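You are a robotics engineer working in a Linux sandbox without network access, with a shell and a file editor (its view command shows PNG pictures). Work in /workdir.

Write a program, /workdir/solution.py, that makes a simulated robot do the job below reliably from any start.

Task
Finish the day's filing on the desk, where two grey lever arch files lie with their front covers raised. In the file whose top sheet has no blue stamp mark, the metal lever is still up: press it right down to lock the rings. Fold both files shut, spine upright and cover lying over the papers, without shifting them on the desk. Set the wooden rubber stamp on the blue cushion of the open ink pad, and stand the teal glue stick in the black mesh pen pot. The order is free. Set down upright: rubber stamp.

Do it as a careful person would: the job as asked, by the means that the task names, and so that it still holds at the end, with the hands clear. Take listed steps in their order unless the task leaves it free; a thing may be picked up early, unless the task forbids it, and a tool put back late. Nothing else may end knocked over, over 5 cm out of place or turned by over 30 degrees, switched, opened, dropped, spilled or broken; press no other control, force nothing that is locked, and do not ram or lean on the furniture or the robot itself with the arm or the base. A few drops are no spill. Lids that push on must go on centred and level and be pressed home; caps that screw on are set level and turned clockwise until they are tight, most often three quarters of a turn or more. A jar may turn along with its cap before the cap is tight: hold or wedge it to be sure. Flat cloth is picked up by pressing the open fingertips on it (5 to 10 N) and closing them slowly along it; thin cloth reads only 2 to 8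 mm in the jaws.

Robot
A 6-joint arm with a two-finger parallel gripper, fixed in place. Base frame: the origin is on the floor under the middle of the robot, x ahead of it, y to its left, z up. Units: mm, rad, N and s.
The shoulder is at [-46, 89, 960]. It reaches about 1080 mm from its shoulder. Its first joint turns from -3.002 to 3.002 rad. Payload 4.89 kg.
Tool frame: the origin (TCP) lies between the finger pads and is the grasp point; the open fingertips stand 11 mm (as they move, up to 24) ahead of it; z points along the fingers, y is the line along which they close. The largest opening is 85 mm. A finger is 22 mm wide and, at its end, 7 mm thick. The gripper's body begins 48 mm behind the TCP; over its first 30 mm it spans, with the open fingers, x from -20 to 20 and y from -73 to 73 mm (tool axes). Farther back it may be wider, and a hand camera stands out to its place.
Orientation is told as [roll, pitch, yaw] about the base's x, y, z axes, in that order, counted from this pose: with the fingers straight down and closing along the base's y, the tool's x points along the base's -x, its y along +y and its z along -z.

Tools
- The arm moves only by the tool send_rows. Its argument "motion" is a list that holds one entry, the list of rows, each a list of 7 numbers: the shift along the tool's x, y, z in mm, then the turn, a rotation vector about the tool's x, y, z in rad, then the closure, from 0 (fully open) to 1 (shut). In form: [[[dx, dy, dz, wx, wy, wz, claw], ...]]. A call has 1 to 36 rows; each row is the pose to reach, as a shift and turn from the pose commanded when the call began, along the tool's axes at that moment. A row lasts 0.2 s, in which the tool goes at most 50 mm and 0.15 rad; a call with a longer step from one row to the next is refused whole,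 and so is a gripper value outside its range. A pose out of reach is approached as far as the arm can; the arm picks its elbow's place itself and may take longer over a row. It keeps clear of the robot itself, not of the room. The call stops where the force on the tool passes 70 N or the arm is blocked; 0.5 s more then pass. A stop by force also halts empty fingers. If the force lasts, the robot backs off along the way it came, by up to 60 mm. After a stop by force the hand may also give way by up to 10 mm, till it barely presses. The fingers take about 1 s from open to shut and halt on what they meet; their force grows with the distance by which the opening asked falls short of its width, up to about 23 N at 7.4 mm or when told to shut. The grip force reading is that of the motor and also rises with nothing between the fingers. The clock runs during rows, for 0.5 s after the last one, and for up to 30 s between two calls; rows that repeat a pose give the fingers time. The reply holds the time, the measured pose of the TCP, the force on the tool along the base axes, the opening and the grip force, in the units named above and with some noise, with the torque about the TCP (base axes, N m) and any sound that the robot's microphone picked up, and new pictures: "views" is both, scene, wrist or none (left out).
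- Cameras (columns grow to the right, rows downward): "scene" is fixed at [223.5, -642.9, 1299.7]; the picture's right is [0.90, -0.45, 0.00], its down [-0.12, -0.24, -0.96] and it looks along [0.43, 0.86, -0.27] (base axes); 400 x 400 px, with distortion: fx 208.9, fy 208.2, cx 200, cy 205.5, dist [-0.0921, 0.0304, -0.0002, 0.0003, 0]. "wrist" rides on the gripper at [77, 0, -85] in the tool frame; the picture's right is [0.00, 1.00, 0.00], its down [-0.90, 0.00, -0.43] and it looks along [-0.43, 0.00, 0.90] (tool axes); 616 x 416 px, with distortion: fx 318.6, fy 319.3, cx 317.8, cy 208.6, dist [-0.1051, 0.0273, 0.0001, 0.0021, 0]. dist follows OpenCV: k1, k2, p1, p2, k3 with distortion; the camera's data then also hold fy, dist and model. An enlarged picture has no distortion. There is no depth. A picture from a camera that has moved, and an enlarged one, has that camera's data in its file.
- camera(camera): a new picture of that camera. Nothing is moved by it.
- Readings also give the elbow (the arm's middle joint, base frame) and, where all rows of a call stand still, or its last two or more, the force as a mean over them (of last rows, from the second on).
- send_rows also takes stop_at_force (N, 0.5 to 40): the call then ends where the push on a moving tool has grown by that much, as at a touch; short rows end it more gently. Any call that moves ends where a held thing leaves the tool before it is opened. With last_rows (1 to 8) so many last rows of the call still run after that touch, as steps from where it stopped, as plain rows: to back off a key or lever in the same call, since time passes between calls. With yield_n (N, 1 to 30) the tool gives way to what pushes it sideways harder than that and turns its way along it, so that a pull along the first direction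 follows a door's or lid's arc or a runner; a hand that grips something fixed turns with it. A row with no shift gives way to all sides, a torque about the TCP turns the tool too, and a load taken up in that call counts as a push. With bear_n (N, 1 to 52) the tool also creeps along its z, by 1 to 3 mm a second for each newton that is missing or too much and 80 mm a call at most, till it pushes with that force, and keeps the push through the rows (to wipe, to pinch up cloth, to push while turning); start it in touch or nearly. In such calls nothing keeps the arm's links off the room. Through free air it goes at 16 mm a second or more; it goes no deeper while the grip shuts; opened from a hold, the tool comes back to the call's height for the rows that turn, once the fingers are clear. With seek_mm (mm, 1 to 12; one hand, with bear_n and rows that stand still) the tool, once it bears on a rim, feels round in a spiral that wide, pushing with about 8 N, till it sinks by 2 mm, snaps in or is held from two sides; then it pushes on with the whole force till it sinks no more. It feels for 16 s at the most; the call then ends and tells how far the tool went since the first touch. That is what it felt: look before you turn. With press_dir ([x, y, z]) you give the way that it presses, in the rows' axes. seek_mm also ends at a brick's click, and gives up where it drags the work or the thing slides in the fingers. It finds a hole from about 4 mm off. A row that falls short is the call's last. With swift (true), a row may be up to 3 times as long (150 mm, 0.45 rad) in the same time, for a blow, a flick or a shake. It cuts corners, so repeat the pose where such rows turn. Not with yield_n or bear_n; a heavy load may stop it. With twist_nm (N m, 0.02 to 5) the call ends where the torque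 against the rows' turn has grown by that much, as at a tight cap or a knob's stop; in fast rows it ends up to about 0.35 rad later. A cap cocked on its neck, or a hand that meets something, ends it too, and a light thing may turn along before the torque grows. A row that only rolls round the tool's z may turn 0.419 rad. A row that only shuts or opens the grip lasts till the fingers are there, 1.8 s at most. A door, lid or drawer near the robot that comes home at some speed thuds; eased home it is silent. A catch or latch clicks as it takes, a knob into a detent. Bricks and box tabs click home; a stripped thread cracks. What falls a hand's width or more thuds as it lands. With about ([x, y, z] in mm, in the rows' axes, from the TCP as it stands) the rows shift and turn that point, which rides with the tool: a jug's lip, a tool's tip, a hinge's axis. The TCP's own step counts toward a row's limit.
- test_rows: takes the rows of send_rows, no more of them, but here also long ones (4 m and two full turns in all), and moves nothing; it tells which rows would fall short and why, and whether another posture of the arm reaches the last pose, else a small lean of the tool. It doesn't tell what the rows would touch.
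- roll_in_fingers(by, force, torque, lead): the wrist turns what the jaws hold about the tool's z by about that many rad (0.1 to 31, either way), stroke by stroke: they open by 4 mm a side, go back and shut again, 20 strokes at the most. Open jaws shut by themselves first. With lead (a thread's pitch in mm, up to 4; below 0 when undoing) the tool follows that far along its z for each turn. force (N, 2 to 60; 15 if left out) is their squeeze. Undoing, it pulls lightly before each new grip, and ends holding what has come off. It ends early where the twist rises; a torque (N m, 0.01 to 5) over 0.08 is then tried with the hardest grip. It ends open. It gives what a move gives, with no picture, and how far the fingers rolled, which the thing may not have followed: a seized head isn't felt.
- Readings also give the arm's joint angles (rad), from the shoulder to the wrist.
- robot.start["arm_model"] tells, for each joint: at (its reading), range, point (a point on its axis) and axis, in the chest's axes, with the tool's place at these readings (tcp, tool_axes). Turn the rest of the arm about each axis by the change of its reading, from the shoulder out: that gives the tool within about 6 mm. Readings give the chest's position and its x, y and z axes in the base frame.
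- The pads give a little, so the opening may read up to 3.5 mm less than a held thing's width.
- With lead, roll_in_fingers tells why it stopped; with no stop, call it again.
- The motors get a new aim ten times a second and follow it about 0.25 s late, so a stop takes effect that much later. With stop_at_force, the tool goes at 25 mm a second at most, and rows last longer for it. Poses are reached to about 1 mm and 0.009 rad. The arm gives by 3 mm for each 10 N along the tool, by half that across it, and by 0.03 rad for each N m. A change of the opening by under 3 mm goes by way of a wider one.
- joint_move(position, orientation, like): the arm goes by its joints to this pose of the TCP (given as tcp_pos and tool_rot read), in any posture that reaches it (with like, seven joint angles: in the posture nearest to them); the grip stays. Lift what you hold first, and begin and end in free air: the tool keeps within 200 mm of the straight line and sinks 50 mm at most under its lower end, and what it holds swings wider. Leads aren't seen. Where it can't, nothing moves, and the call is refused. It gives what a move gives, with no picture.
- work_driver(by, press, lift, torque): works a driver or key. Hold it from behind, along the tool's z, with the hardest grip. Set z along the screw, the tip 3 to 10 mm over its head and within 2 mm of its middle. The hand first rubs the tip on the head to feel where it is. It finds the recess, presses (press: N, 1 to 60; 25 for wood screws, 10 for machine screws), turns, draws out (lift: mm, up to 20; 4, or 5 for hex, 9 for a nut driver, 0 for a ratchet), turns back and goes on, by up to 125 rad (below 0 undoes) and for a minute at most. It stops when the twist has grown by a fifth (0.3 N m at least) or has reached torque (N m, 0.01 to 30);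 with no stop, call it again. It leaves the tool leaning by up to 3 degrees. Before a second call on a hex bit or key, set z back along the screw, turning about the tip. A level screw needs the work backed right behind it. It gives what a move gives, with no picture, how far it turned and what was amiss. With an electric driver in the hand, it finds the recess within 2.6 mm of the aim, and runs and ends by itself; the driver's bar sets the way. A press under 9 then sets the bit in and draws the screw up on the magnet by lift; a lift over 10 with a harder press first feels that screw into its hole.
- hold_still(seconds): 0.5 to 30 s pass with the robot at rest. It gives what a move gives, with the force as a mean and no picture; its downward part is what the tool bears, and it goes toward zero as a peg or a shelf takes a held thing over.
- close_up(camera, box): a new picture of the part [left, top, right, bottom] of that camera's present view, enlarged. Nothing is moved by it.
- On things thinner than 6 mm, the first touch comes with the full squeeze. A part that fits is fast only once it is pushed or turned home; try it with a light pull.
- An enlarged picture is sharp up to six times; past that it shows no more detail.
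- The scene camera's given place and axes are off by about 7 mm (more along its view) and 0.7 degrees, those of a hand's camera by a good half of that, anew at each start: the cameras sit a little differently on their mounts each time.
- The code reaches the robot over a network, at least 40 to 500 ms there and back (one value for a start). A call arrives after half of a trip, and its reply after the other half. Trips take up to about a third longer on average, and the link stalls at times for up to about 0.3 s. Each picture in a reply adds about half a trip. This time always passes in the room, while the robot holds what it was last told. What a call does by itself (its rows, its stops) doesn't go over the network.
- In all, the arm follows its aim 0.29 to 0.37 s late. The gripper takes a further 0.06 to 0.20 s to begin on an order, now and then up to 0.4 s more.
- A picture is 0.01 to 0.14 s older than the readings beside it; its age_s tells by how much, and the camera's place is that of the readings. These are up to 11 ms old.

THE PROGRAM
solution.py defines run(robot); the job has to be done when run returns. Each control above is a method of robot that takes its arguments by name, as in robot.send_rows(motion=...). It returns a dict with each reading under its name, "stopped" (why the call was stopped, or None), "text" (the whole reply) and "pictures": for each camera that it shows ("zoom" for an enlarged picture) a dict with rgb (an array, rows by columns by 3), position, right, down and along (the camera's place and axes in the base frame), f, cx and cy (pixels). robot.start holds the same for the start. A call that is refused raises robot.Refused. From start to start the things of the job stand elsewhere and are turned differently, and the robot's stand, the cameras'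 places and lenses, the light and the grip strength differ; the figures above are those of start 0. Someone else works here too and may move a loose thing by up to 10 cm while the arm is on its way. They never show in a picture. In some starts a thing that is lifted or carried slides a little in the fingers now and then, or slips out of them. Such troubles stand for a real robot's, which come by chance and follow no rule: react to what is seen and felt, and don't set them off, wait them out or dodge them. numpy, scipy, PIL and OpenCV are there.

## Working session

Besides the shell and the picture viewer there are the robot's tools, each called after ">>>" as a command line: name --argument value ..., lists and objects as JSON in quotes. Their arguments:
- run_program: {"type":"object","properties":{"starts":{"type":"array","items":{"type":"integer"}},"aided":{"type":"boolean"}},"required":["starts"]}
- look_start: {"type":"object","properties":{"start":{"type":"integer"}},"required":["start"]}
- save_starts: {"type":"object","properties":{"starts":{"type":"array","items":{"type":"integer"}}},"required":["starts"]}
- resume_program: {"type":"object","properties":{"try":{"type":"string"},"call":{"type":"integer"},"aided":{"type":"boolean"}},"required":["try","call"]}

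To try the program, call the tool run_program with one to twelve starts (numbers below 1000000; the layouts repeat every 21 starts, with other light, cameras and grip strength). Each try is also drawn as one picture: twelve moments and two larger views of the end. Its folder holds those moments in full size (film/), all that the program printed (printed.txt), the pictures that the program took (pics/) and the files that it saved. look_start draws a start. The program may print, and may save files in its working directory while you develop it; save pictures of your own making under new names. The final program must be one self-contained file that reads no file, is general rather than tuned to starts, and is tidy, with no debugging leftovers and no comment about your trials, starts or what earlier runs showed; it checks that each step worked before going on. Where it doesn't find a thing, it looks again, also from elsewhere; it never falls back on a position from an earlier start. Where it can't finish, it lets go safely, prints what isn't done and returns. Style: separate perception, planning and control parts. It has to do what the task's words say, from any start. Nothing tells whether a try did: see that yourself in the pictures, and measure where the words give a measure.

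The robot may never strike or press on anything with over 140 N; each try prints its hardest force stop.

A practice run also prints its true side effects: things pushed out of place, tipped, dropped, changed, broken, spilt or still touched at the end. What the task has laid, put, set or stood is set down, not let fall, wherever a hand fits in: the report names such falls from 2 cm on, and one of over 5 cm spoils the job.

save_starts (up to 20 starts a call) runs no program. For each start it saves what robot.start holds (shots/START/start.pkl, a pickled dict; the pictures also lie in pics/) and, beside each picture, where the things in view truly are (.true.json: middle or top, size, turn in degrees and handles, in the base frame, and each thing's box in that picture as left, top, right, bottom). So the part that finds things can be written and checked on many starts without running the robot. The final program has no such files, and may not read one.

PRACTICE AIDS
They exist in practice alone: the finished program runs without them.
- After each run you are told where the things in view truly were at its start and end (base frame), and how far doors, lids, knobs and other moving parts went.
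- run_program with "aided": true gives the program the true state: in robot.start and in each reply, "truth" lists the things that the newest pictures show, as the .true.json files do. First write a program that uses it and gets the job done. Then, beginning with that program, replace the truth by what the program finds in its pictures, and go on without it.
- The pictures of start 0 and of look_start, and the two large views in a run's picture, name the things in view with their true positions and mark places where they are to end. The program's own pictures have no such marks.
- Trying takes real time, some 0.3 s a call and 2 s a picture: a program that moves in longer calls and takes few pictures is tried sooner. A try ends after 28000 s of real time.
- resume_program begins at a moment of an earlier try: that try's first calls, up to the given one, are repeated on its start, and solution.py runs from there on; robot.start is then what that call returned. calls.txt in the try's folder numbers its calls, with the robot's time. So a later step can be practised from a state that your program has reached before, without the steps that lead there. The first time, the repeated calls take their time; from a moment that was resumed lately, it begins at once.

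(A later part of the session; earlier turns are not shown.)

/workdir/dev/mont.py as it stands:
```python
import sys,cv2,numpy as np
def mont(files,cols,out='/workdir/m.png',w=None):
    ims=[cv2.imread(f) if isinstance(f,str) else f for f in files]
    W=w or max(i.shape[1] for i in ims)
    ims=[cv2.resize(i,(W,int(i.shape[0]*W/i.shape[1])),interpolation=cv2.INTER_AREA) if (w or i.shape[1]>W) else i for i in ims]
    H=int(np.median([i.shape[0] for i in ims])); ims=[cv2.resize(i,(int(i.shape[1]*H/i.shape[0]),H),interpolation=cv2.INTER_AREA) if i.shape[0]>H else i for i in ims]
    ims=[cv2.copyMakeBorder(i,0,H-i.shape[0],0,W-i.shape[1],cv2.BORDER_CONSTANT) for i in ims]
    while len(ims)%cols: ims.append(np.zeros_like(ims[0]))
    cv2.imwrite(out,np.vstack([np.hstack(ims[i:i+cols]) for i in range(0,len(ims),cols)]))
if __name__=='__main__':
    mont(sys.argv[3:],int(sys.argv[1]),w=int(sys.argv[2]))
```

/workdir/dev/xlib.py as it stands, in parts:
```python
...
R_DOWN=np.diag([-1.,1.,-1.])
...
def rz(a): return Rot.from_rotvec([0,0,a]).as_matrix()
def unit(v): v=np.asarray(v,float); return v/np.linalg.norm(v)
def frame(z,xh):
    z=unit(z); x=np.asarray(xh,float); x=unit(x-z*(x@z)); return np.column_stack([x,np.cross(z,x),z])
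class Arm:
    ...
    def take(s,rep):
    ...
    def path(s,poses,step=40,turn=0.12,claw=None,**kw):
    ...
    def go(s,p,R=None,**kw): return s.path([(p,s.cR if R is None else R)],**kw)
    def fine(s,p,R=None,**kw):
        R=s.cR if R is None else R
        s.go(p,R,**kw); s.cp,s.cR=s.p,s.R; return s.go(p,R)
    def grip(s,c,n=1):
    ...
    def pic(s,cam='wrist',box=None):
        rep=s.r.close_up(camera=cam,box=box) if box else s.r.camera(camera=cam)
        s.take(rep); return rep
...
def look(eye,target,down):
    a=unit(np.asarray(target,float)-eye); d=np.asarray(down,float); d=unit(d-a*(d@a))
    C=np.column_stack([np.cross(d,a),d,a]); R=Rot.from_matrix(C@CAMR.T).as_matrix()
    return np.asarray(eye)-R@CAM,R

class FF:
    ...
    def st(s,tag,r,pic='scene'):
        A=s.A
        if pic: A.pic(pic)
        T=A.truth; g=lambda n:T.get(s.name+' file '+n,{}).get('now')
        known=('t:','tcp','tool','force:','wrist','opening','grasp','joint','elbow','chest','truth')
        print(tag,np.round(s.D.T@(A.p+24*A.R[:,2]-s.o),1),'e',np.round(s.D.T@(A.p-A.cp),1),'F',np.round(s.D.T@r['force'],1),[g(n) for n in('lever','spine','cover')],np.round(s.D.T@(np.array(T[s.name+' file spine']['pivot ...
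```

```bash
cd /workdir/dev && cat >> xlib.py <<'E'
def ik(p,R,flip=1):
    z=R[:,2]; W=p-241.7*z-[60,0,960]; r=np.hypot(W[0],W[1])
    q1=np.arctan2(W[1],W[0])-np.arcsin(133.9/r); rad=np.array([np.cos(q1),np.sin(q1),0]); lat=np.array([-rad[1],rad[0],0])
    e=flip*unit(np.cross(z,lat)); q6=flip*np.arccos(z@lat); W1=W-100*e; a,b=W1@rad,W1[2]; d=np.hypot(a,b)
    q4=np.arccos((d*d-425**2-392.2**2)/(2*425*392.2)); q2=np.arctan2(a,b)-np.arctan2(392.2*np.sin(q4),425+392.2*np.cos(q4))
    q5=q2+q4+np.pi/2-np.arctan2(e@rad,e[2]); q7=np.arctan2(np.cross(-e,R[:,0])@z,-e@R[:,0])
    return np.array([q1,q2,0,q4,q5,q6,q7])
E
cat > x5.py <<'E'
def run(robot):
    A=Arm(robot); A.claw=1.
    u=unit([1,-1,0]); D=np.column_stack([u,np.cross([0,0,1],u),[0,0,1]]); o=np.array([400.,-681,751]); F=lambda *a:o+D@np.array(a,float)
    print(np.round(ik(A.p,A.R),3),A.last['joint angles'])
    t=D@[0,np.cos(1.885),np.sin(1.885)]
    for gg,hd in((35,0),(45,0),(35,-25),(35,-45)):
        g=np.radians(gg); zt=D@rz(np.radians(hd))@[np.cos(g),0,-np.sin(g)]; Q=frame(zt,-t)
        p=F(-260,24,143)
        print(np.round(ik(p,Q),3))
        r=robot.test_rows(motion=[[[*map(float,A.R.T@(p-A.p)),*map(float,Rot.from_matrix(A.R.T@Q).as_rotvec()),1.]]]); print(r)
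E
cat xlib.py x5.py > ../solution.py
```

```text
(no output)
```

>>> resume_program --try "runs/006_start6" --call 28

```text
start 6: the program ran to its end; ended at 26 s after 4 calls; force stops 0; side effects: none; picture: runs/008_start6/film.png
truly, at the start (base frame, mm): voucher file lever middle [376.0, -714.0, 814.0], turned to 68.0 degrees (shut 0.0, open 68.0); voucher file spine middle [431.0, -663.0, 751.0], turned to 0.0 degrees (shut 90.0, open 0.0); bill file spine middle [918.0, -176.0, 751.0], turned to 0.0 degrees (shut 90.0, open 0.0); rubber stamp middle [418.0, -524.0, 789.0], turned 115.0 degrees; ink pad top [593.0, -535.0, 764.0], turned -131.0 degrees; glue stick middle [507.0, -511.0, 798.0], turned 172.0 degrees; pen pot middle [740.0, -635.0, 799.0], turned -141.0 degrees; voucher file cover middle [422.0, -667.0, 887.0], turned to 108.0 degrees (shut 101.0, open 0.0); voucher file arches middle [396.0, -693.0, 789.0], turned to 24.0 degrees (shut 0.0, open 25.0); ink pad middle [620.0, -559.0, 758.0], turned -131.0 degrees; voucher file middle [304.0, -785.0, 776.0], turned -135.0 degrees; cash voucher middle [305.0, -782.0, 753.0], its own corners [[267.0, -610.0, 753.0], [119.0, -759.0, 753.0], [330.0, -969.0, 753.0], [478.0, -819.0, 753.0]], 100% lying open; cash voucher middle [308.0, -784.0, 753.0], its own corners [[273.0, -611.0, 753.0], [122.0, -758.0, 753.0], [329.0, -971.0, 753.0], [480.0, -825.0, 753.0]], 100% lying open; cash voucher middle [308.0, -788.0, 754.0], its own corners [[273.0, -616.0, 753.0], [123.0, -763.0, 753.0], [330.0, -975.0, 753.0], [481.0, -829.0, 753.0]], 100% lying open
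truly, at the end (base frame, mm): voucher file lever middle [351.0, -688.0, 768.0], turned to -0.0 degrees (shut 0.0, open 68.0); voucher file spine middle [428.0, -659.0, 751.0], turned to 0.0 degrees (shut 90.0, open 0.0); bill file spine middle [918.0, -176.0, 751.0], turned to 0.0 degrees (shut 90.0, open 0.0); ink pad top [593.0, -535.0, 764.0], turned -131.0 degrees; glue stick middle [507.0, -511.0, 798.0], turned 172.0 degrees; pen pot middle [740.0, -635.0, 799.0], turned -141.0 degrees; voucher file cover middle [419.0, -663.0, 887.0], turned to 108.0 degrees (shut 101.0, open 0.0); voucher file arches middle [383.0, -699.0, 787.0], turned to -0.0 degrees (shut 0.0, open 25.0); voucher file middle [301.0, -781.0, 776.0], turned -135.0 degrees; cash voucher middle [302.0, -779.0, 753.0], its own corners [[264.0, -607.0, 753.0], [116.0, -756.0, 753.0], [327.0, -965.0, 753.0], [475.0, -816.0, 753.0]], 100% lying open; cash voucher middle [305.0, -781.0, 753.0], its own corners [[270.0, -608.0, 753.0], [119.0, -754.0, 753.0], [326.0, -967.0, 753.0], [477.0, -821.0, 753.0]], 100% lying open; cash voucher middle [306.0, -785.0, 754.0], its own corners [[271.0, -613.0, 753.0], [120.0, -759.0, 753.0], [327.0, -972.0, 753.0], [478.0, -826.0, 753.0]], 100% lying open
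truly, parts that move: voucher file lever turns from 0 (shut) to 68 (open) degrees: 68 at the start, -0 to 68 on the way, -0 at the end; voucher file spine turns from 90 (shut) to 0 (open) degrees: 0 at the start, 0 to 0 on the way, 0 at the end; bill file spine turns from 90 (shut) to 0 (open) degrees: 0 at the start, 0 to 0 on the way, 0 at the end; voucher file cover turns from 101 (shut) to 0 (open) degrees: 108 at the start, 108 to 108 on the way, 108 at the end; voucher file arches turns from 0 (shut) to 25 (open) degrees: 24 at the start, -0 to 24 on the way, -0 at the end
[-1.834  0.271  0.     1.792  1.907  1.15  -2.703] [-1.834, 0.271, 0.0, 1.791, 1.906, 1.148, -2.704]
[-1.876  0.345  0.     2.572  3.5    0.757 -0.456]
{'stopped': None, 'text': "would fall short: row 1 (row 1: the arm would meet the robot's body; short by 42.0 mm and 0.611 rad; no clear posture reaches the last pose from here; it does with the tool turned by [-0.035, 0.175, -0.192] rad about the base axes)", 'would fall short': "row 1 (row 1: the arm would meet the robot's body; short by 42.0 mm and 0.611 rad; no clear posture reaches the last pose from here; it does with the tool turned by [-0.035, 0.175, -0.192] rad about the base axes)", 'pictures': {}}
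[-1.804  0.207  0.     2.51   3.2    0.925 -0.423]
{'stopped': None, 'text': 'every row is in reach', 'every row is in reach': '', 'pictures': {}}
[-1.67   0.443  0.     2.6    3.953  1.208  0.048]
{'stopped': None, 'text': "would fall short: row 1 (row 1: the arm would meet the robot's body; short by 62.0 mm and 1.065 rad; another posture of the arm reaches the last pose)", 'would fall short': "row 1 (row 1: the arm would meet the robot's body; short by 62.0 mm and 1.065 rad; another posture of the arm reaches the last pose)", 'pictures': {}}
[-1.437  0.467  0.     2.537  3.96   1.68   0.314]
{'stopped': None, 'text': "would fall short: row 1 (row 1: the arm would meet the robot's body; short by 72.0 mm and 1.379 rad; another posture of the arm reaches the last pose)", 'would fall short': "row 1 (row 1: the arm would meet the robot's body; short by 72.0 mm and 1.379 rad; another posture of the arm reaches the last pose)", 'pictures': {}}
```

```bash
cd /workdir/dev && python3 - <<'E'
s=open('xlib.py').read()
s=s.replace("s.go(p,R,**kw); s.cp,s.cR=s.p,s.R; return s.go(p,R)","""s.cp,s.cR=np.array(p),R
        return s.take(s.r.joint_move(position=list(p),orientation=list(Rot.from_matrix(R@R_DOWN).as_euler('xyz')),like=list(ik(p,R))))""")
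open('xlib.py','w').write(s)
E
cat > x4.py <<'E'
def run(robot):
    A=Arm(robot); A.claw=1.; A.pic('scene')
    F=FF(A,'voucher'); D=F.D
    g=np.radians(47); zt=D@[np.cos(g),0,-np.sin(g)]
    def fork(ph,s=150,d=-175+2,n=0):
        a=np.radians(ph); b=np.radians(ph+108)
        t=D@[0,np.cos(b),np.sin(b)]; nn=D@[0,np.sin(b),-np.cos(b)]
        Q=frame(zt,-t)
        return F(d,70*np.cos(a),70*np.sin(a))+s*t+n*nn,Q
    p,Q=fork(0,d=-235); A.claw=1-36/85; A.go(p,Q); r=A.fine(p,Q); F.st('pre',r); r=A.go(*fork(0),step=10); F.st('in',r); A.pic(); print(r['opening'],r['joint angles'])
    prev=0
    for ph in (10,20,30,45,60,70,76,82,88,94):
        r=A.path([fork(x) for x in np.arange(prev+2,ph+1e-3,2)]+[fork(ph)]); prev=ph; F.st(ph,r,'wrist')
    print(r['joint angles'])
    r=A.go(A.cp-60*F.u,step=10); F.st('out',r,'wrist')
    A.go(A.cp+[0,0,150])
E
cat xlib.py x4.py > ../solution.py
```

```text
(no output)
```

>>> resume_program --try "runs/006_start6" --call 28 --aided true

```text
start 6: the program ran to its end; ended at 58 s after 30 calls; force stops 0; side effects: near file was pushed out of place; voucher was pushed out of place; voucher was pushed out of place; voucher was pushed out of place; near file cover is still touched; picture: runs/009_start6/film.png
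truly, at the start (base frame, mm): voucher file lever middle [376.0, -714.0, 814.0], turned to 68.0 degrees (shut 0.0, open 68.0); voucher file spine middle [431.0, -663.0, 751.0], turned to 0.0 degrees (shut 90.0, open 0.0); bill file spine middle [918.0, -176.0, 751.0], turned to 0.0 degrees (shut 90.0, open 0.0); rubber stamp middle [418.0, -524.0, 789.0], turned 115.0 degrees; ink pad top [593.0, -535.0, 764.0], turned -131.0 degrees; glue stick middle [507.0, -511.0, 798.0], turned 172.0 degrees; pen pot middle [740.0, -635.0, 799.0], turned -141.0 degrees; voucher file cover middle [422.0, -667.0, 887.0], turned to 108.0 degrees (shut 101.0, open 0.0); voucher file arches middle [396.0, -693.0, 789.0], turned to 24.0 degrees (shut 0.0, open 25.0); ink pad middle [620.0, -559.0, 758.0], turned -131.0 degrees; voucher file middle [304.0, -785.0, 776.0], turned -135.0 degrees; cash voucher middle [305.0, -782.0, 753.0], its own corners [[267.0, -610.0, 753.0], [119.0, -759.0, 753.0], [330.0, -969.0, 753.0], [478.0, -819.0, 753.0]], 100% lying open; cash voucher middle [308.0, -784.0, 753.0], its own corners [[273.0, -611.0, 753.0], [122.0, -758.0, 753.0], [329.0, -971.0, 753.0], [480.0, -825.0, 753.0]], 100% lying open; cash voucher middle [308.0, -788.0, 754.0], its own corners [[273.0, -616.0, 753.0], [123.0, -763.0, 753.0], [330.0, -975.0, 753.0], [481.0, -829.0, 753.0]], 100% lying open
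truly, at the end (base frame, mm): voucher file spine middle [363.0, -640.0, 798.0], turned to 91.2 degrees (shut 90.0, open 0.0); bill file spine middle [918.0, -176.0, 751.0], turned to 0.0 degrees (shut 90.0, open 0.0); rubber stamp middle [418.0, -524.0, 789.0], turned 115.0 degrees; ink pad top [593.0, -535.0, 764.0], turned -131.0 degrees; glue stick middle [507.0, -511.0, 798.0], turned 172.0 degrees; pen pot middle [740.0, -635.0, 799.0], turned -141.0 degrees; voucher file cover middle [266.0, -742.0, 805.0], turned to 100.4 degrees (shut 101.0, open 0.0); cash voucher middle [264.0, -737.0, 765.0], its own corners [[220.0, -566.0, 775.0], [77.0, -720.0, 775.0], [295.0, -922.0, 755.0], [437.0, -767.0, 755.0]], 100% lying open; cash voucher middle [266.0, -737.0, 765.0], its own corners [[228.0, -565.0, 775.0], [80.0, -714.0, 776.0], [290.0, -923.0, 755.0], [438.0, -774.0, 755.0]], 100% lying open; voucher file middle [265.0, -741.0, 789.0], turned -132.0 degrees; cash voucher middle [267.0, -741.0, 766.0], its own corners [[229.0, -570.0, 775.0], [81.0, -719.0, 776.0], [291.0, -928.0, 755.0], [439.0, -779.0, 755.0]], 100% lying open; voucher file arches middle [344.0, -655.0, 799.0], turned to 0.0 degrees (shut 0.0, open 25.0)
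truly, parts that move: voucher file lever turns from 0 (shut) to 68 (open) degrees: 68 at the start, -0 to 68 on the way, -0 at the end; voucher file spine turns from 90 (shut) to 0 (open) degrees: 0 at the start, 0 to 94.2 on the way, 91.2 at the end; bill file spine turns from 90 (shut) to 0 (open) degrees: 0 at the start, 0 to 0 on the way, 0 at the end; voucher file cover turns from 101 (shut) to 0 (open) degrees: 108 at the start, 99.3 to 108 on the way, 100.4 at the end; voucher file arches turns from 0 (shut) to 25 (open) degrees: 24 at the start, -0 to 24 on the way, 0 at the end; top desk pedestal drawer slides from 0 (shut) to 455 (open) mm: 0 at the start, 0 to 0 on the way, 0 at the end
pre [-218.4   23.7  125.6] e [0.3 0.  0.5] F [-0.5 -0.6  0. ] [-0.0, 0.0, 108.0] [0. 0.] 
in [-158.    24.9  125.9] e [-1.3  1.2  0.8] F [-0.4  0.2  0.2] [-0.0, 0.0, 108.0] [0. 0.] 
36.1 [-1.607, 0.342, 0.0, 2.286, 3.189, 1.049, -0.227]
10 [-157.7   -0.4  128.4] e [-1.1  1.1  1.4] F [-0.1  0.7  0.4] [-0.0, 7.0, 108.0] [0. 0.] 
20 [-155.8  -25.5  124.2] e [ 0.8  1.  -0.3] F [-0.8 -0.6  0.1] [-0.0, 28.4, 108.0] [1. 1.] 
30 [-156.1  -50.7  117.5] e [ 0.5  0.1 -0.4] F [-0.1 -0.8 -1.4] [-0.0, 39.6, 108.0] [1. 0.] 
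45 [-156.7  -84.8   99.6] e [-0.  -0.6 -0.4] F [ 0.2 -0.8 -0.8] [-0.0, 55.6, 108.0] [1. 0.] 
60 [-157.6 -110.6   74.1] e [-0.9  1.1 -0.2] F [-0.4 -0.2 -0.2] [-0.0, 70.5, 107.8] [ 2. -1.] 
70 [-156.8 -125.1   56.7] e [-0.2  0.8  3.1] F [-1.7  2.4  5. ] [-0.0, 71.3, 107.4] [ 3. -1.] 
76 [-155.6 -133.7   52.8] e [ 0.3 -0.8 12.2] F [ 2.3  6.1 27.2] [-0.0, 72.4, 106.9] [ 2. -8.] 
82 [-155.2 -137.    50.5] e [ 0.3  1.2 23.6] F [ 0.7 10.3 50. ] [-0.0, 74.0, 106.0] [  2. -11.] 
88 [-156.8 -141.9   21.7] e [-0.7 -0.2 10.1] F [-1.4  3.4 23.1] [-0.0, 91.2, 102.3] [ 4. -4.] ['heard: thud']
94 [-157.5 -143.5   18.7] e [-2.   0.3 21.6] F [-7.8  5.8 46.7] [-0.0, 94.1, 99.4] [ 4. -4.] 
[-1.84, 0.749, 0.0, 2.025, 3.252, 0.885, 0.946]
out [-216.  -145.7   -1.1] e [ 0.4 -1.8  2.7] F [-2.9  0.4  7.3] [-0.0, 94.2, 99.3] [-59.   2.]
```

```bash
cd /workdir; ls runs/009_start6/pics | grep png | tr '\n' ' '; python3 - <<'E'
import cv2,glob,sys
sys.path.insert(0,'dev'); from mont import mont
f=sorted(glob.glob('runs/009_start6/pics/*wrist.png'))
print(f[-7:])
mont([cv2.resize(cv2.imread(x)[0:260,100:500],None,fx=1.5,fy=1.5,interpolation=cv2.INTER_CUBIC) for x in (f[-7],f[-6],f[-3])],3)
E
```

```text
035_scene.png 039_scene.png 041_scene.png 042_wrist.png 044_wrist.png 046_wrist.png 049_wrist.png 051_wrist.png 053_wrist.png 056_wrist.png 058_wrist.png 060_wrist.png 063_wrist.png 065_wrist.png 067_wrist.png ['runs/009_start6/pics/053_wrist.png', 'runs/009_start6/pics/056_wrist.png', 'runs/009_start6/pics/058_wrist.png', 'runs/009_start6/pics/060_wrist.png', 'runs/009_start6/pics/063_wrist.png', 'runs/009_start6/pics/065_wrist.png', 'runs/009_start6/pics/067_wrist.png']
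```

View /workdir/m.png

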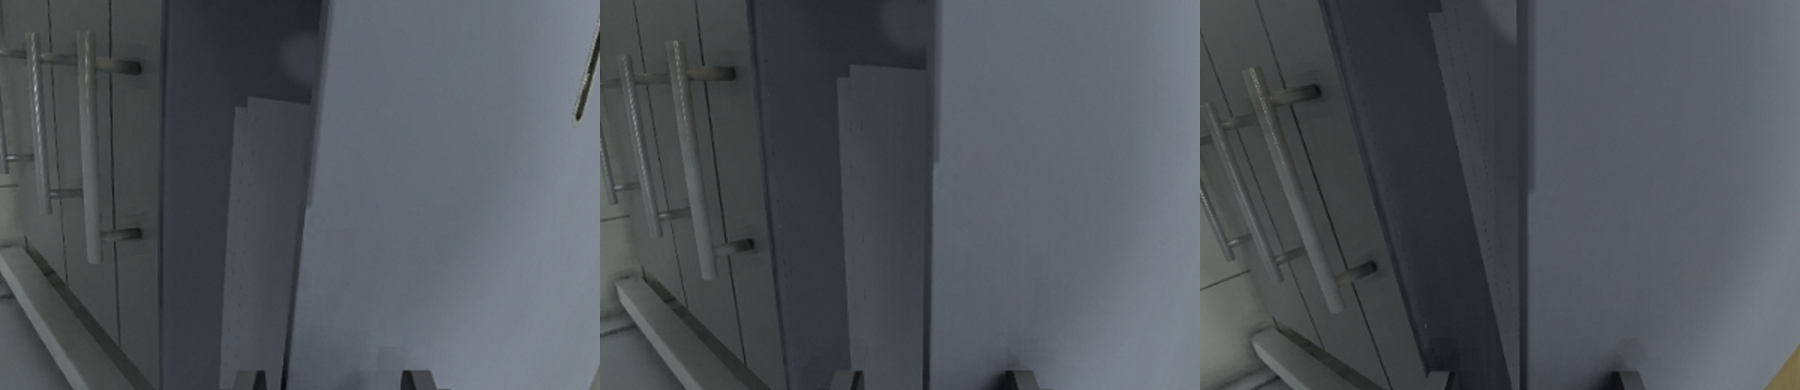

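```bash
cd /workdir/dev; sed -n 29,52p ../runs/009_start6/calls.txt | tr '\n' ';'; cat > x6.py <<'E'
def run(robot):
    A=Arm(robot); A.claw=1-36/85; A.pic('wrist')
    F=FF(A,'voucher'); D=F.D
    A.fine(A.p,A.R)
    r=A.go(A.cp-[0,0,6]); F.st('dn',r,'wrist')
    r=A.go(A.cp-50*F.u,step=10); F.st('out',r,'wrist')
    A.go(A.cp+[0,0,120])
    p,R=look(F(-330,-50,60),F(-40,-30,50),F.u); print(ik(p,R))
    p,R=look(F(-60,-35,260),F(0,-35,70),F.u); A.go(p,R); r=A.fine(p,R); A.pic('wrist',[208,108,428,308]); F.st('top',r,'wrist')
    A.pic('scene',[200,220,300,300])
E
cat xlib.py x6.py > ../solution.py
```

```text
29 25.9 s camera;30 30.1 s send_rows;31 31.0 s joint_move;32 31.1 s camera;33 33.2 s send_rows;34 33.2 s camera;35 33.3 s camera;36 35.3 s send_rows;37 35.3 s camera;38 37.3 s send_rows;39 37.3 s camera;40 39.2 s send_rows;41 39.3 s camera;42 41.6 s send_rows;43 41.7 s camera;44 44.0 s send_rows;45 44.1 s camera;46 46.0 s send_rows;47 46.1 s camera;48 48.2 s send_rows;49 48.3 s camera;50 50.4 s send_rows;51 50.5 s camera;52 52.7 s send_rows;
```

>>> resume_program --try "runs/009_start6" --call 45 --aided true

```text
start 6: the program ran to its end; ended at 55 s after 12 calls; force stops 0; side effects: none; picture: runs/010_start6/film.png
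truly, at the start (base frame, mm): voucher file lever middle [376.0, -714.0, 814.0], turned to 68.0 degrees (shut 0.0, open 68.0); voucher file spine middle [431.0, -663.0, 751.0], turned to 0.0 degrees (shut 90.0, open 0.0); bill file spine middle [918.0, -176.0, 751.0], turned to 0.0 degrees (shut 90.0, open 0.0); rubber stamp middle [418.0, -524.0, 789.0], turned 115.0 degrees; ink pad top [593.0, -535.0, 764.0], turned -131.0 degrees; glue stick middle [507.0, -511.0, 798.0], turned 172.0 degrees; pen pot middle [740.0, -635.0, 799.0], turned -141.0 degrees; voucher file cover middle [422.0, -667.0, 887.0], turned to 108.0 degrees (shut 101.0, open 0.0); voucher file arches middle [396.0, -693.0, 789.0], turned to 24.0 degrees (shut 0.0, open 25.0); ink pad middle [620.0, -559.0, 758.0], turned -131.0 degrees; voucher file middle [304.0, -785.0, 776.0], turned -135.0 degrees; cash voucher middle [305.0, -782.0, 753.0], its own corners [[267.0, -610.0, 753.0], [119.0, -759.0, 753.0], [330.0, -969.0, 753.0], [478.0, -819.0, 753.0]], 100% lying open; cash voucher middle [308.0, -784.0, 753.0], its own corners [[273.0, -611.0, 753.0], [122.0, -758.0, 753.0], [329.0, -971.0, 753.0], [480.0, -825.0, 753.0]], 100% lying open; cash voucher middle [308.0, -788.0, 754.0], its own corners [[273.0, -616.0, 753.0], [123.0, -763.0, 753.0], [330.0, -975.0, 753.0], [481.0, -829.0, 753.0]], 100% lying open
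truly, at the end (base frame, mm): voucher file spine middle [413.0, -678.0, 785.0], turned to 70.5 degrees (shut 90.0, open 0.0); rubber stamp middle [418.0, -524.0, 789.0], turned 115.0 degrees; ink pad top [593.0, -535.0, 764.0], turned -131.0 degrees; glue stick middle [507.0, -511.0, 798.0], turned 172.0 degrees; pen pot middle [740.0, -635.0, 799.0], turned -141.0 degrees; voucher file upper eyelet spring middle [392.0, -696.0, 818.0], slid to -0.0 (shut 0.0, open 2.0); voucher file lower eyelet spring middle [389.0, -693.0, 818.0], slid to 0.0 (shut 0.0, open 2.0); voucher file cover middle [318.0, -767.0, 822.0], turned to 107.8 degrees (shut 101.0, open 0.0); voucher file arches middle [384.0, -701.0, 787.0], turned to -0.0 degrees (shut 0.0, open 25.0); voucher file middle [302.0, -783.0, 776.0], turned -135.0 degrees; ink pad middle [620.0, -559.0, 758.0], turned -131.0 degrees
truly, parts that move: voucher file lever turns from 0 (shut) to 68 (open) degrees: 68 at the start, -0 to 68 on the way, -0 at the end; voucher file spine turns from 90 (shut) to 0 (open) degrees: 0 at the start, 0 to 70.5 on the way, 70.5 at the end; bill file spine turns from 90 (shut) to 0 (open) degrees: 0 at the start, 0 to 0 on the way, 0 at the end; voucher file cover turns from 101 (shut) to 0 (open) degrees: 108 at the start, 107.8 to 108 on the way, 107.8 at the end; voucher file arches turns from 0 (shut) to 25 (open) degrees: 24 at the start, -0 to 24 on the way, -0 at the end; top desk pedestal drawer slides from 0 (shut) to 455 (open) mm: 0 at the start, 0 to 0 on the way, 0 at the end; voucher file upper eyelet spring slides from 0 (shut) to 2 (open) mm: -0 at the start, -0 to -0 on the way, -0 at the end; voucher file lower eyelet spring slides from 0 (shut) to 2 (open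) mm: 0 at the start, 0 to 0 on the way, 0 at the end
dn [-160.  -111.3   68.1] e [-0.1 -1.   0.2] F [ 0.  -0.7 -0.7] [None, 70.5, 107.8] [0. 0.] 
out [-209.6 -112.    67.6] e [ 0.3 -1.8 -0.3] F [ 0.6 -0.3 -0.7] [None, 70.5, 107.8] [0. 0.] 
[-2.00351974  0.68439972  0.          2.08939073  2.27930052  0.25685695
 -0.91718678]
top [  1.3 -35.5 140.3] e [ 0.4 -0.5 -0.9] F [-0.6 -0.  -0.4] [None, 70.5, 107.8] [0. 0.]
```

```bash
cd /workdir; python3 dev/mont.py 3 616 runs/010_start6/pics/*zoom.png $(ls runs/005_start6/pics/*wrist.png | tail -1)
```

```text
(no output)
```

View /workdir/m.png

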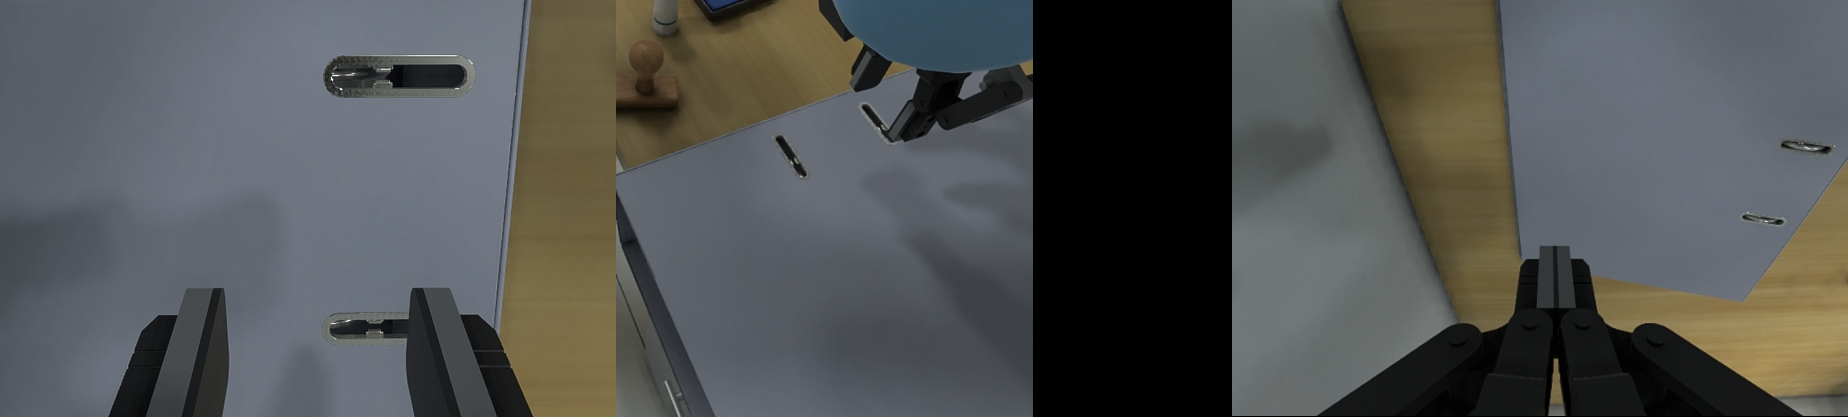

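```bash
cd /workdir/dev; tail -1 ../runs/010_start6/calls.txt; cat > x6.py <<'E'
def run(robot):
    A=Arm(robot); A.claw=1.; A.pic('wrist')
    F=FF(A,'voucher'); D=F.D
    R=frame([0,0,-1],-F.u)
    p=F(0,17,90)-24*R[:,2]
    A.go(p,R); A.fine(p,R)
    r=A.go(p-[0,0,30],stop_at_force=3,step=3); F.st('touch',r,'wrist')
    for k in range(7):
        r=A.go(A.cp-4*F.v,step=2,bear_n=8); F.st(k,r,'wrist')
    r=A.go(A.cp+[0,0,60]); F.st('up',r,'wrist')
E
cat xlib.py x6.py > ../solution.py
```

```text
57 54.9 s close_up
```

>>> resume_program --try "runs/010_start6" --call 57 --aided true

```text
start 6: the program ran to its end; ended at 70 s after 21 calls; force stops 0; side effects: none; picture: runs/011_start6/film.png
truly, at the start (base frame, mm): voucher file lever middle [376.0, -714.0, 814.0], turned to 68.0 degrees (shut 0.0, open 68.0); voucher file spine middle [431.0, -663.0, 751.0], turned to 0.0 degrees (shut 90.0, open 0.0); bill file spine middle [918.0, -176.0, 751.0], turned to 0.0 degrees (shut 90.0, open 0.0); rubber stamp middle [418.0, -524.0, 789.0], turned 115.0 degrees; ink pad top [593.0, -535.0, 764.0], turned -131.0 degrees; glue stick middle [507.0, -511.0, 798.0], turned 172.0 degrees; pen pot middle [740.0, -635.0, 799.0], turned -141.0 degrees; voucher file cover middle [422.0, -667.0, 887.0], turned to 108.0 degrees (shut 101.0, open 0.0); voucher file arches middle [396.0, -693.0, 789.0], turned to 24.0 degrees (shut 0.0, open 25.0); ink pad middle [620.0, -559.0, 758.0], turned -131.0 degrees; voucher file middle [304.0, -785.0, 776.0], turned -135.0 degrees; cash voucher middle [305.0, -782.0, 753.0], its own corners [[267.0, -610.0, 753.0], [119.0, -759.0, 753.0], [330.0, -969.0, 753.0], [478.0, -819.0, 753.0]], 100% lying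 open; cash voucher middle [308.0, -784.0, 753.0], its own corners [[273.0, -611.0, 753.0], [122.0, -758.0, 753.0], [329.0, -971.0, 753.0], [480.0, -825.0, 753.0]], 100% lying open; cash voucher middle [308.0, -788.0, 754.0], its own corners [[273.0, -616.0, 753.0], [123.0, -763.0, 753.0], [330.0, -975.0, 753.0], [481.0, -829.0, 753.0]], 100% lying open
truly, at the end (base frame, mm): voucher file spine middle [406.0, -685.0, 786.0], turned to 84.8 degrees (shut 90.0, open 0.0); rubber stamp middle [418.0, -524.0, 789.0], turned 115.0 degrees; ink pad top [593.0, -535.0, 764.0], turned -131.0 degrees; glue stick middle [507.0, -511.0, 798.0], turned 172.0 degrees; pen pot middle [740.0, -635.0, 799.0], turned -141.0 degrees; voucher file upper eyelet spring middle [380.0, -710.0, 816.0], slid to 0.8 (shut 0.0, open 2.0); voucher file lower eyelet spring middle [376.0, -706.0, 816.0], slid to 0.8 (shut 0.0, open 2.0); voucher file arches middle [384.0, -702.0, 787.0], turned to -0.0 degrees (shut 0.0, open 25.0); voucher file cover middle [305.0, -780.0, 805.0], turned to 101.8 degrees (shut 101.0, open 0.0); voucher file middle [301.0, -784.0, 776.0], turned -135.0 degrees; cash voucher middle [306.0, -787.0, 754.0], its own corners [[271.0, -615.0, 753.0], [121.0, -761.0, 753.0], [327.0, -974.0, 753.0], [478.0, -828.0, 753.0]], 100% lying open; ink pad middle [620.0, -559.0, 758.0], turned -131.0 degrees
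truly, parts that move: voucher file lever turns from 0 (shut) to 68 (open) degrees: 68 at the start, -0 to 68 on the way, -0 at the end; voucher file spine turns from 90 (shut) to 0 (open) degrees: 0 at the start, 0 to 84.8 on the way, 84.8 at the end; bill file spine turns from 90 (shut) to 0 (open) degrees: 0 at the start, 0 to 0 on the way, 0 at the end; voucher file cover turns from 101 (shut) to 0 (open) degrees: 108 at the start, 101.8 to 108 on the way, 101.8 at the end; voucher file arches turns from 0 (shut) to 25 (open) degrees: 24 at the start, -0 to 24 on the way, -0 at the end; top desk pedestal drawer slides from 0 (shut) to 455 (open) mm: 0 at the start, 0 to 0 on the way, 0 at the end; voucher file upper eyelet spring slides from 0 (shut) to 2 (open) mm: -0 at the start, -0 to 0.8 on the way, 0.8 at the end; voucher file lower eyelet spring slides from 0 (shut) to 2 (open) mm: 0 at the start, 0 to 0.8 on the way, 0.8 at the end
STOP stopped in row 9: the force on the tool changed by as much as was asked; the commanded pose now lies on the row's line, as far along as the tool got
touch [ 0.1 16.3 68.3] e [0. 0. 0.] F [-0.3  0.1  0.8] [-0.0, 70.2, 108.0] [0. 0.] ['stopped in row 9: the force on the tool changed by as much as was asked; the com']
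0 [ 0.9 14.2 68. ] e [ 0.6  1.8 -0.3] F [-0.2  4.2  9. ] [-0.0, 70.9, 107.6] [ 1. -1.] 
1 [ 0.9 10.5 69. ] e [0.6 2.1 0.7] F [ 0.1  4.2 10.9] [-0.0, 73.9, 105.6] [ 1. -1.] 
2 [ 0.7  5.7 70.1] e [0.5 1.3 1.8] F [-1.3  2.3  9.3] [-0.0, 77.9, 103.6] [ 1. -1.] 
3 [ 1.   1.3 70.5] e [0.7 1.  2.2] F [0.4 1.1 8.3] [-0.0, 81.3, 102.4] [ 1. -1.] 
4 [ 1.  -2.  70.8] e [0.7 1.6 2.5] F [-0.4  3.8  9.1] [-0.0, 83.5, 101.8] [ 1. -1.] 
5 [ 1.3 -5.7 70.5] e [1.  1.9 2.2] F [-0.2  1.6  6.1] [-0.0, 83.9, 101.8] [ 1. -1.] 
6 [  1.7 -10.2  70. ] e [1.4 1.4 1.7] F [-0.2  2.1  6.6] [-0.0, 84.8, 101.8] [ 1. -1.] 
up [  1.4 -10.8 127.6] e [ 1.2  0.9 -0.7] F [ 0.1  0.8 -1.1] [-0.0, 84.8, 101.8] [ 1. -1.]
```

```bash
cd /workdir/dev; tail -1 ../runs/011_start6/calls.txt; cat > x6.py <<'E'
def run(robot):
    A=Arm(robot); A.claw=1.; A.pic('wrist')
    F=FF(A,'voucher'); D=F.D
    R=frame([0,0,-1],-F.u)
    p=F(0,-45,80)-24*R[:,2]
    A.go(p,R); A.fine(p,R)
    r=A.go(p-[0,0,30],stop_at_force=3,step=3); F.st('touch',r,'wrist')
    for k in (4,7,10,14,18,24):
        r=A.take(robot.send_rows(motion=[[[0,0,0,0,0,0,1.]]*4],bear_n=k)); F.st(k,r,'wrist'); print([t['now'] for n,t in A.truth.items() if 'eyelet' in n])
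    A.cp=A.p; r=A.go(A.cp+[0,0,80]); F.st('up',r,'wrist')
    # side views of the small things
    for n,off in (('rubber stamp',[-170,60,95]),('rubber stamp',[-40,-150,130]),('glue stick',[-170,90,100]),('pen pot',[-190,40,130])):
        c=np.array(A.truth[n]['centre']); p,R=look(c+D@off,c,-D@np.array(off)*[1,1,0])
        A.go(A.cp*[1,1,0]+[0,0,1000]); A.go(p*[1,1,0]+[0,0,1000],R); A.go(p,R); print(n,A.p-p); A.pic('wrist',[208,118,428,298])
    A.go(A.cp*[1,1,0]+[0,0,1000])
E
cat xlib.py x6.py > ../solution.py
```

```text
78 70.4 s camera
```

>>> resume_program --try "runs/011_start6" --call 78 --aided true

```text
start 6: the program ran to its end; ended at 110 s after 36 calls; force stops 0; side effects: none; picture: runs/012_start6/film.png
truly, at the start (base frame, mm): voucher file lever middle [376.0, -714.0, 814.0], turned to 68.0 degrees (shut 0.0, open 68.0); voucher file spine middle [431.0, -663.0, 751.0], turned to 0.0 degrees (shut 90.0, open 0.0); bill file spine middle [918.0, -176.0, 751.0], turned to 0.0 degrees (shut 90.0, open 0.0); rubber stamp middle [418.0, -524.0, 789.0], turned 115.0 degrees; ink pad top [593.0, -535.0, 764.0], turned -131.0 degrees; glue stick middle [507.0, -511.0, 798.0], turned 172.0 degrees; pen pot middle [740.0, -635.0, 799.0], turned -141.0 degrees; voucher file cover middle [422.0, -667.0, 887.0], turned to 108.0 degrees (shut 101.0, open 0.0); voucher file arches middle [396.0, -693.0, 789.0], turned to 24.0 degrees (shut 0.0, open 25.0); ink pad middle [620.0, -559.0, 758.0], turned -131.0 degrees; voucher file middle [304.0, -785.0, 776.0], turned -135.0 degrees; cash voucher middle [305.0, -782.0, 753.0], its own corners [[267.0, -610.0, 753.0], [119.0, -759.0, 753.0], [330.0, -969.0, 753.0], [478.0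, -819.0, 753.0]], 100% lying open; cash voucher middle [308.0, -784.0, 753.0], its own corners [[273.0, -611.0, 753.0], [122.0, -758.0, 753.0], [329.0, -971.0, 753.0], [480.0, -825.0, 753.0]], 100% lying open; cash voucher middle [308.0, -788.0, 754.0], its own corners [[273.0, -616.0, 753.0], [123.0, -763.0, 753.0], [330.0, -975.0, 753.0], [481.0, -829.0, 753.0]], 100% lying open
truly, at the end (base frame, mm): voucher file spine middle [408.0, -683.0, 787.0], turned to 91.0 degrees (shut 90.0, open 0.0); bill file spine middle [918.0, -176.0, 751.0], turned to 0.0 degrees (shut 90.0, open 0.0); rubber stamp middle [418.0, -524.0, 789.0], turned 115.0 degrees; ink pad top [593.0, -535.0, 764.0], turned -131.0 degrees; glue stick middle [507.0, -511.0, 798.0], turned 172.0 degrees; pen pot middle [740.0, -635.0, 799.0], turned -141.0 degrees; ink pad middle [620.0, -559.0, 758.0], turned -131.0 degrees; stamped bill middle [781.0, -298.0, 753.0], its own corners [[759.0, -122.0, 753.0], [609.0, -261.0, 753.0], [805.0, -463.0, 753.0], [955.0, -334.0, 753.0]], 100% lying open; bill file middle [790.0, -299.0, 776.0], turned -135.0 degrees; voucher file arches middle [388.0, -698.0, 787.0], turned to -0.0 degrees (shut 0.0, open 25.0)
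truly, parts that move: voucher file lever turns from 0 (shut) to 68 (open) degrees: 68 at the start, 68 to 68 on the way, 68 at the end; voucher file spine turns from 90 (shut) to 0 (open) degrees: 0 at the start, 0 to 91.5 on the way, 91 at the end; bill file spine turns from 90 (shut) to 0 (open) degrees: 0 at the start, 0 to 0 on the way, 0 at the end; voucher file cover turns from 101 (shut) to 0 (open) degrees: 108 at the start, 101.7 to 108 on the way, 102.5 at the end; voucher file arches turns from 0 (shut) to 25 (open) degrees: 24 at the start, -0 to 24 on the way, -0 at the end; voucher file upper eyelet spring slides from 0 (shut) to 2 (open) mm: -0 at the start, -0 to 0.8 on the way, -0 at the end; voucher file lower eyelet spring slides from 0 (shut) to 2 (open) mm: 0 at the start, 0 to 0.8 on the way, 0 at the end; compressor bar near jaw slides from 0 (shut) to -2 (open) mm: 0.6 at the start, 0.6 to 0.6 on the way, 0.6 at the end
STOP stopped in row 6: the force on the tool changed by as much as was asked; the commanded pose now lies on the row's line, as far along as the tool got
touch [  1.  -45.4  66.1] e [0. 0. 0.] F [ 0.6 -0.3  0. ] [None, 84.9, 101.8] [0. 0.] ['stopped in row 6: the force on the tool changed by as much as was asked; the com']
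4 [  1.  -45.2  65.7] e [ 0.1  0.2 -0.4] F [-1.8 -0.8  4.3] [None, 85.0, 101.8] [0. 0.] ['mean force: [-0.44, 0.64, 3.39]']
[0.8, 0.8]
7 [  1.1 -45.4  65.6] e [ 0.1  0.  -0.5] F [-1.6 -0.1  5.8] [None, 85.1, 101.8] [0. 0.] ['mean force: [-0.77, 1.15, 6.01]']
[0.8, 0.8]
10 [  1.2 -45.7  65.3] e [ 0.1 -0.3 -0.8] F [-2.  -0.   8.5] [None, 85.4, 101.8] [0. 0.] ['mean force: [-0.96, 1.43, 8.81]']
[0.8, 0.8]
14 [  1.1 -45.9  65. ] e [ 0.1 -0.4 -1.1] F [-2.  -2.1 14.6] [None, 85.7, 101.8] [0. 0.] ['mean force: [-1.76, -1.2, 12.9]']
[0.7, 0.7]
18 [  1.1 -46.3  64.6] e [ 0.1 -0.8 -1.5] F [-1.3 -2.2 17.6] [None, 86.2, 101.7] [0. 0.] ['mean force: [-2.0, -0.26, 17.02]']
[0.7, 0.7]
24 [  1.1 -46.3  59.9] e [ 0.1 -0.8 -6.2] F [-2.1 -0.7 18. ] [None, 91.5, 102.1] [-1.  6.] ['mean force: [-2.51, 0.6, 19.27]']
[-0.0, 0.0]
up [  1.5 -45.6 132.5] e [ 0.4  0.6 -7.4] F [-0.7 -0.7  0.5] [None, 91.0, 102.5] [-1.  6.] 
rubber stamp [ 2.30684393 -0.74651188 -6.11087972]
rubber stamp [ 0.40709775  4.92106831 -9.72153689]
glue stick [ 2.40566834  2.53391518 -6.33733423]
pen pot [ 0.71934852  0.59845245 -8.74252309]
```

```bash
cd /workdir; python3 dev/mont.py 4 480 runs/012_start6/pics/*zoom.png; ls runs/012_start6/pics/*zoom.png; cd dev; cat > x6.py <<'E'
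def run(robot):
    A=Arm(robot); A.claw=1.; A.pic('wrist')
    F=FF(A,'voucher'); D=F.D
    R=frame([0,0,-1],-F.u)
    p=F(0,-130,70)-24*R[:,2]
    A.go(p,R); A.fine(p,R)
    r=A.go(p-[0,0,40],stop_at_force=2,step=3); F.st('touch',r,'wrist')
    for k in range(9):
        r=A.go(A.cp+D@[0,-.9,-3],step=2); F.st(k,r,'wrist'); print([t['now'] for n,t in A.truth.items() if 'eyelet' in n])
        if r['force'][2]>20: break
    r=A.go(A.cp+[0,0,80]); F.st('up',r,'wrist')
E
cat xlib.py x6.py > ../solution.py
```

```text
runs/012_start6/pics/122_zoom.png
runs/012_start6/pics/127_zoom.png
runs/012_start6/pics/132_zoom.png
runs/012_start6/pics/137_zoom.png
```

View /workdir/m.png

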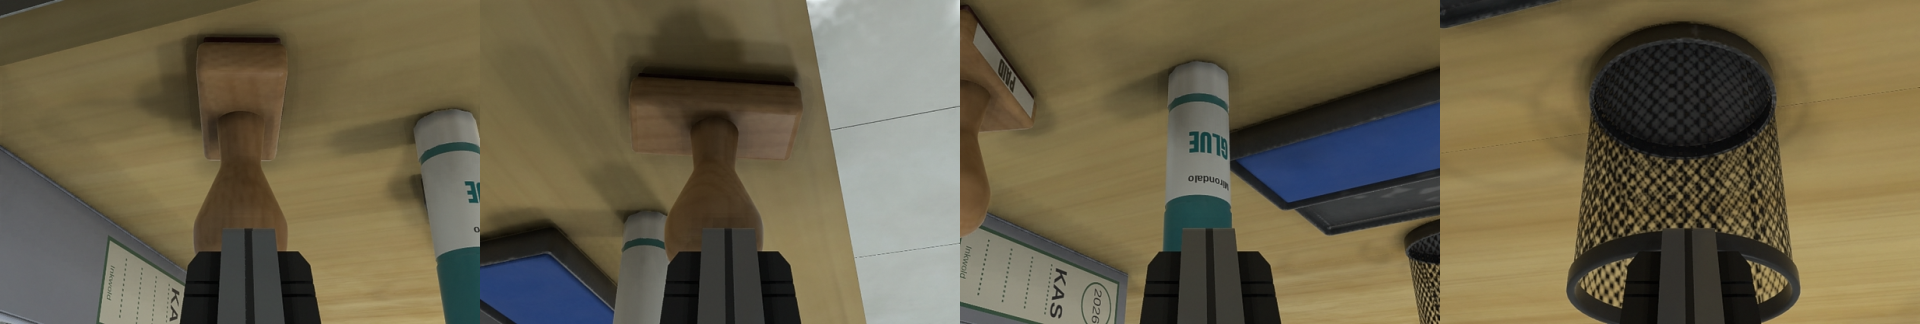

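>>> resume_program --try "runs/011_start6" --call 78 --aided true

```text
start 6: the program ran to its end; ended at 89 s after 25 calls; force stops 0; side effects: none; picture: runs/013_start6/film.png
truly, at the start (base frame, mm): voucher file lever middle [376.0, -714.0, 814.0], turned to 68.0 degrees (shut 0.0, open 68.0); voucher file spine middle [431.0, -663.0, 751.0], turned to 0.0 degrees (shut 90.0, open 0.0); bill file spine middle [918.0, -176.0, 751.0], turned to 0.0 degrees (shut 90.0, open 0.0); rubber stamp middle [418.0, -524.0, 789.0], turned 115.0 degrees; ink pad top [593.0, -535.0, 764.0], turned -131.0 degrees; glue stick middle [507.0, -511.0, 798.0], turned 172.0 degrees; pen pot middle [740.0, -635.0, 799.0], turned -141.0 degrees; voucher file cover middle [422.0, -667.0, 887.0], turned to 108.0 degrees (shut 101.0, open 0.0); voucher file arches middle [396.0, -693.0, 789.0], turned to 24.0 degrees (shut 0.0, open 25.0); ink pad middle [620.0, -559.0, 758.0], turned -131.0 degrees; voucher file middle [304.0, -785.0, 776.0], turned -135.0 degrees; cash voucher middle [305.0, -782.0, 753.0], its own corners [[267.0, -610.0, 753.0], [119.0, -759.0, 753.0], [330.0, -969.0, 753.0], [478.0, -819.0, 753.0]], 100% lying open; cash voucher middle [308.0, -784.0, 753.0], its own corners [[273.0, -611.0, 753.0], [122.0, -758.0, 753.0], [329.0, -971.0, 753.0], [480.0, -825.0, 753.0]], 100% lying open; cash voucher middle [308.0, -788.0, 754.0], its own corners [[273.0, -616.0, 753.0], [123.0, -763.0, 753.0], [330.0, -975.0, 753.0], [481.0, -829.0, 753.0]], 100% lying open
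truly, at the end (base frame, mm): voucher file spine middle [402.0, -689.0, 786.0], turned to 93.9 degrees (shut 90.0, open 0.0); bill file spine middle [918.0, -176.0, 751.0], turned to 0.0 degrees (shut 90.0, open 0.0); voucher file cover middle [300.0, -786.0, 788.0], turned to 99.6 degrees (shut 101.0, open 0.0); voucher file lower eyelet spring middle [369.0, -713.0, 812.0], slid to 0.2 (shut 0.0, open 2.0); voucher file upper eyelet spring middle [372.0, -716.0, 812.0], slid to 0.2 (shut 0.0, open 2.0); voucher file middle [301.0, -784.0, 776.0], turned -135.0 degrees; voucher file arches middle [384.0, -702.0, 787.0], turned to 0.0 degrees (shut 0.0, open 25.0); ink pad middle [620.0, -559.0, 758.0], turned -131.0 degrees; compressor bar near jaw middle [488.0, -1124.0, 756.0], slid to 0.6 (shut 0.0, open -2.0); paper compressor bar middle [495.0, -1131.0, 752.0], turned -135.0 degrees; compressor bar far jaw middle [503.0, -1139.0, 756.0], slid to 0.6 (shut 0.0, open -2.0)
truly, parts that move: voucher file lever turns from 0 (shut) to 68 (open) degrees: 68 at the start, 68 to 68 on the way, 68 at the end; voucher file spine turns from 90 (shut) to 0 (open) degrees: 0 at the start, 0 to 93.9 on the way, 93.9 at the end; bill file spine turns from 90 (shut) to 0 (open) degrees: 0 at the start, 0 to 0 on the way, 0 at the end; voucher file cover turns from 101 (shut) to 0 (open) degrees: 108 at the start, 99.6 to 108 on the way, 99.6 at the end; voucher file arches turns from 0 (shut) to 25 (open) degrees: 24 at the start, -0 to 24 on the way, 0 at the end; voucher file upper eyelet spring slides from 0 (shut) to 2 (open) mm: 0.8 at the start, -0 to 0.8 on the way, 0.2 at the end; voucher file lower eyelet spring slides from 0 (shut) to 2 (open) mm: 0.8 at the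 start, 0 to 0.8 on the way, 0.2 at the end; compressor bar near jaw slides from 0 (shut) to -2 (open) mm: 0.6 at the start, 0.6 to 0.6 on the way, 0.6 at the end
STOP stopped in row 7: the force on the tool changed by as much as was asked; the commanded pose now lies on the row's line, as far along as the tool got
touch [   0.9 -129.9   56. ] e [0. 0. 0.] F [-0.   0.1  0.3] [None, 85.0, 101.8] [-1.  1.] ['stopped in row 7: the force on the tool changed by as much as was asked; the com']
0 [   0.6 -130.6   54.9] e [-0.3  0.1  1.9] F [-1.   1.1  2.9] [None, 85.3, 101.8] [0. 0.] 
[0.8, 0.8]
1 [   0.5 -131.6   52.8] e [-0.5  0.   2.8] F [0.8 0.9 4. ] [None, 86.4, 101.7] [0. 0.] 
[0.7, 0.7]
2 [ 1.000e-01 -1.326e+02  4.820e+01] e [-0.8  0.   1.2] F [ 0.4 -0.1  0.6] [None, 93.3, 100.2] [0. 0.] 
[-0.0, 0.0]
3 [   0.7 -134.2   44.6] e [-0.3 -0.6  0.6] F [ 0.5 -0.6 -0.5] [None, 93.3, 100.2] [0. 0.] 
[-0.0, 0.0]
4 [   0.6 -134.2   42.1] e [-0.3  0.2  1.1] F [ 0.6 -0.2  0.1] [None, 93.3, 100.2] [0. 0.] 
[-0.0, 0.0]
5 [   0.3 -135.4   41. ] e [-0.7 -0.1  3. ] F [-0.1  1.1  2.9] [None, 93.5, 99.9] [0. 0.] 
[0.0, 0.0]
6 [   0.4 -135.9   40.5] e [-0.7  0.4  5.5] F [0.7 0.6 9.3] [None, 93.6, 99.9] [0. 0.] 
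[0.1, 0.1]
7 [   0.5 -136.5   40.3] e [-0.4  0.6  8.3] F [-4.   1.8 13.9] [None, 93.7, 99.8] [0. 0.] 
[0.1, 0.1]
8 [   0.6 -136.9   40.2] e [-0.4  1.  11.2] F [-3.9  5.3 18.8] [None, 93.9, 99.6] [0. 0.] 
[0.2, 0.2]
up [  -0.3 -137.5  109.1] e [-1.3  0.5  0.1] F [ 0.4  0.4 -0.3] [None, 93.9, 99.6] [-1. -1.]
```

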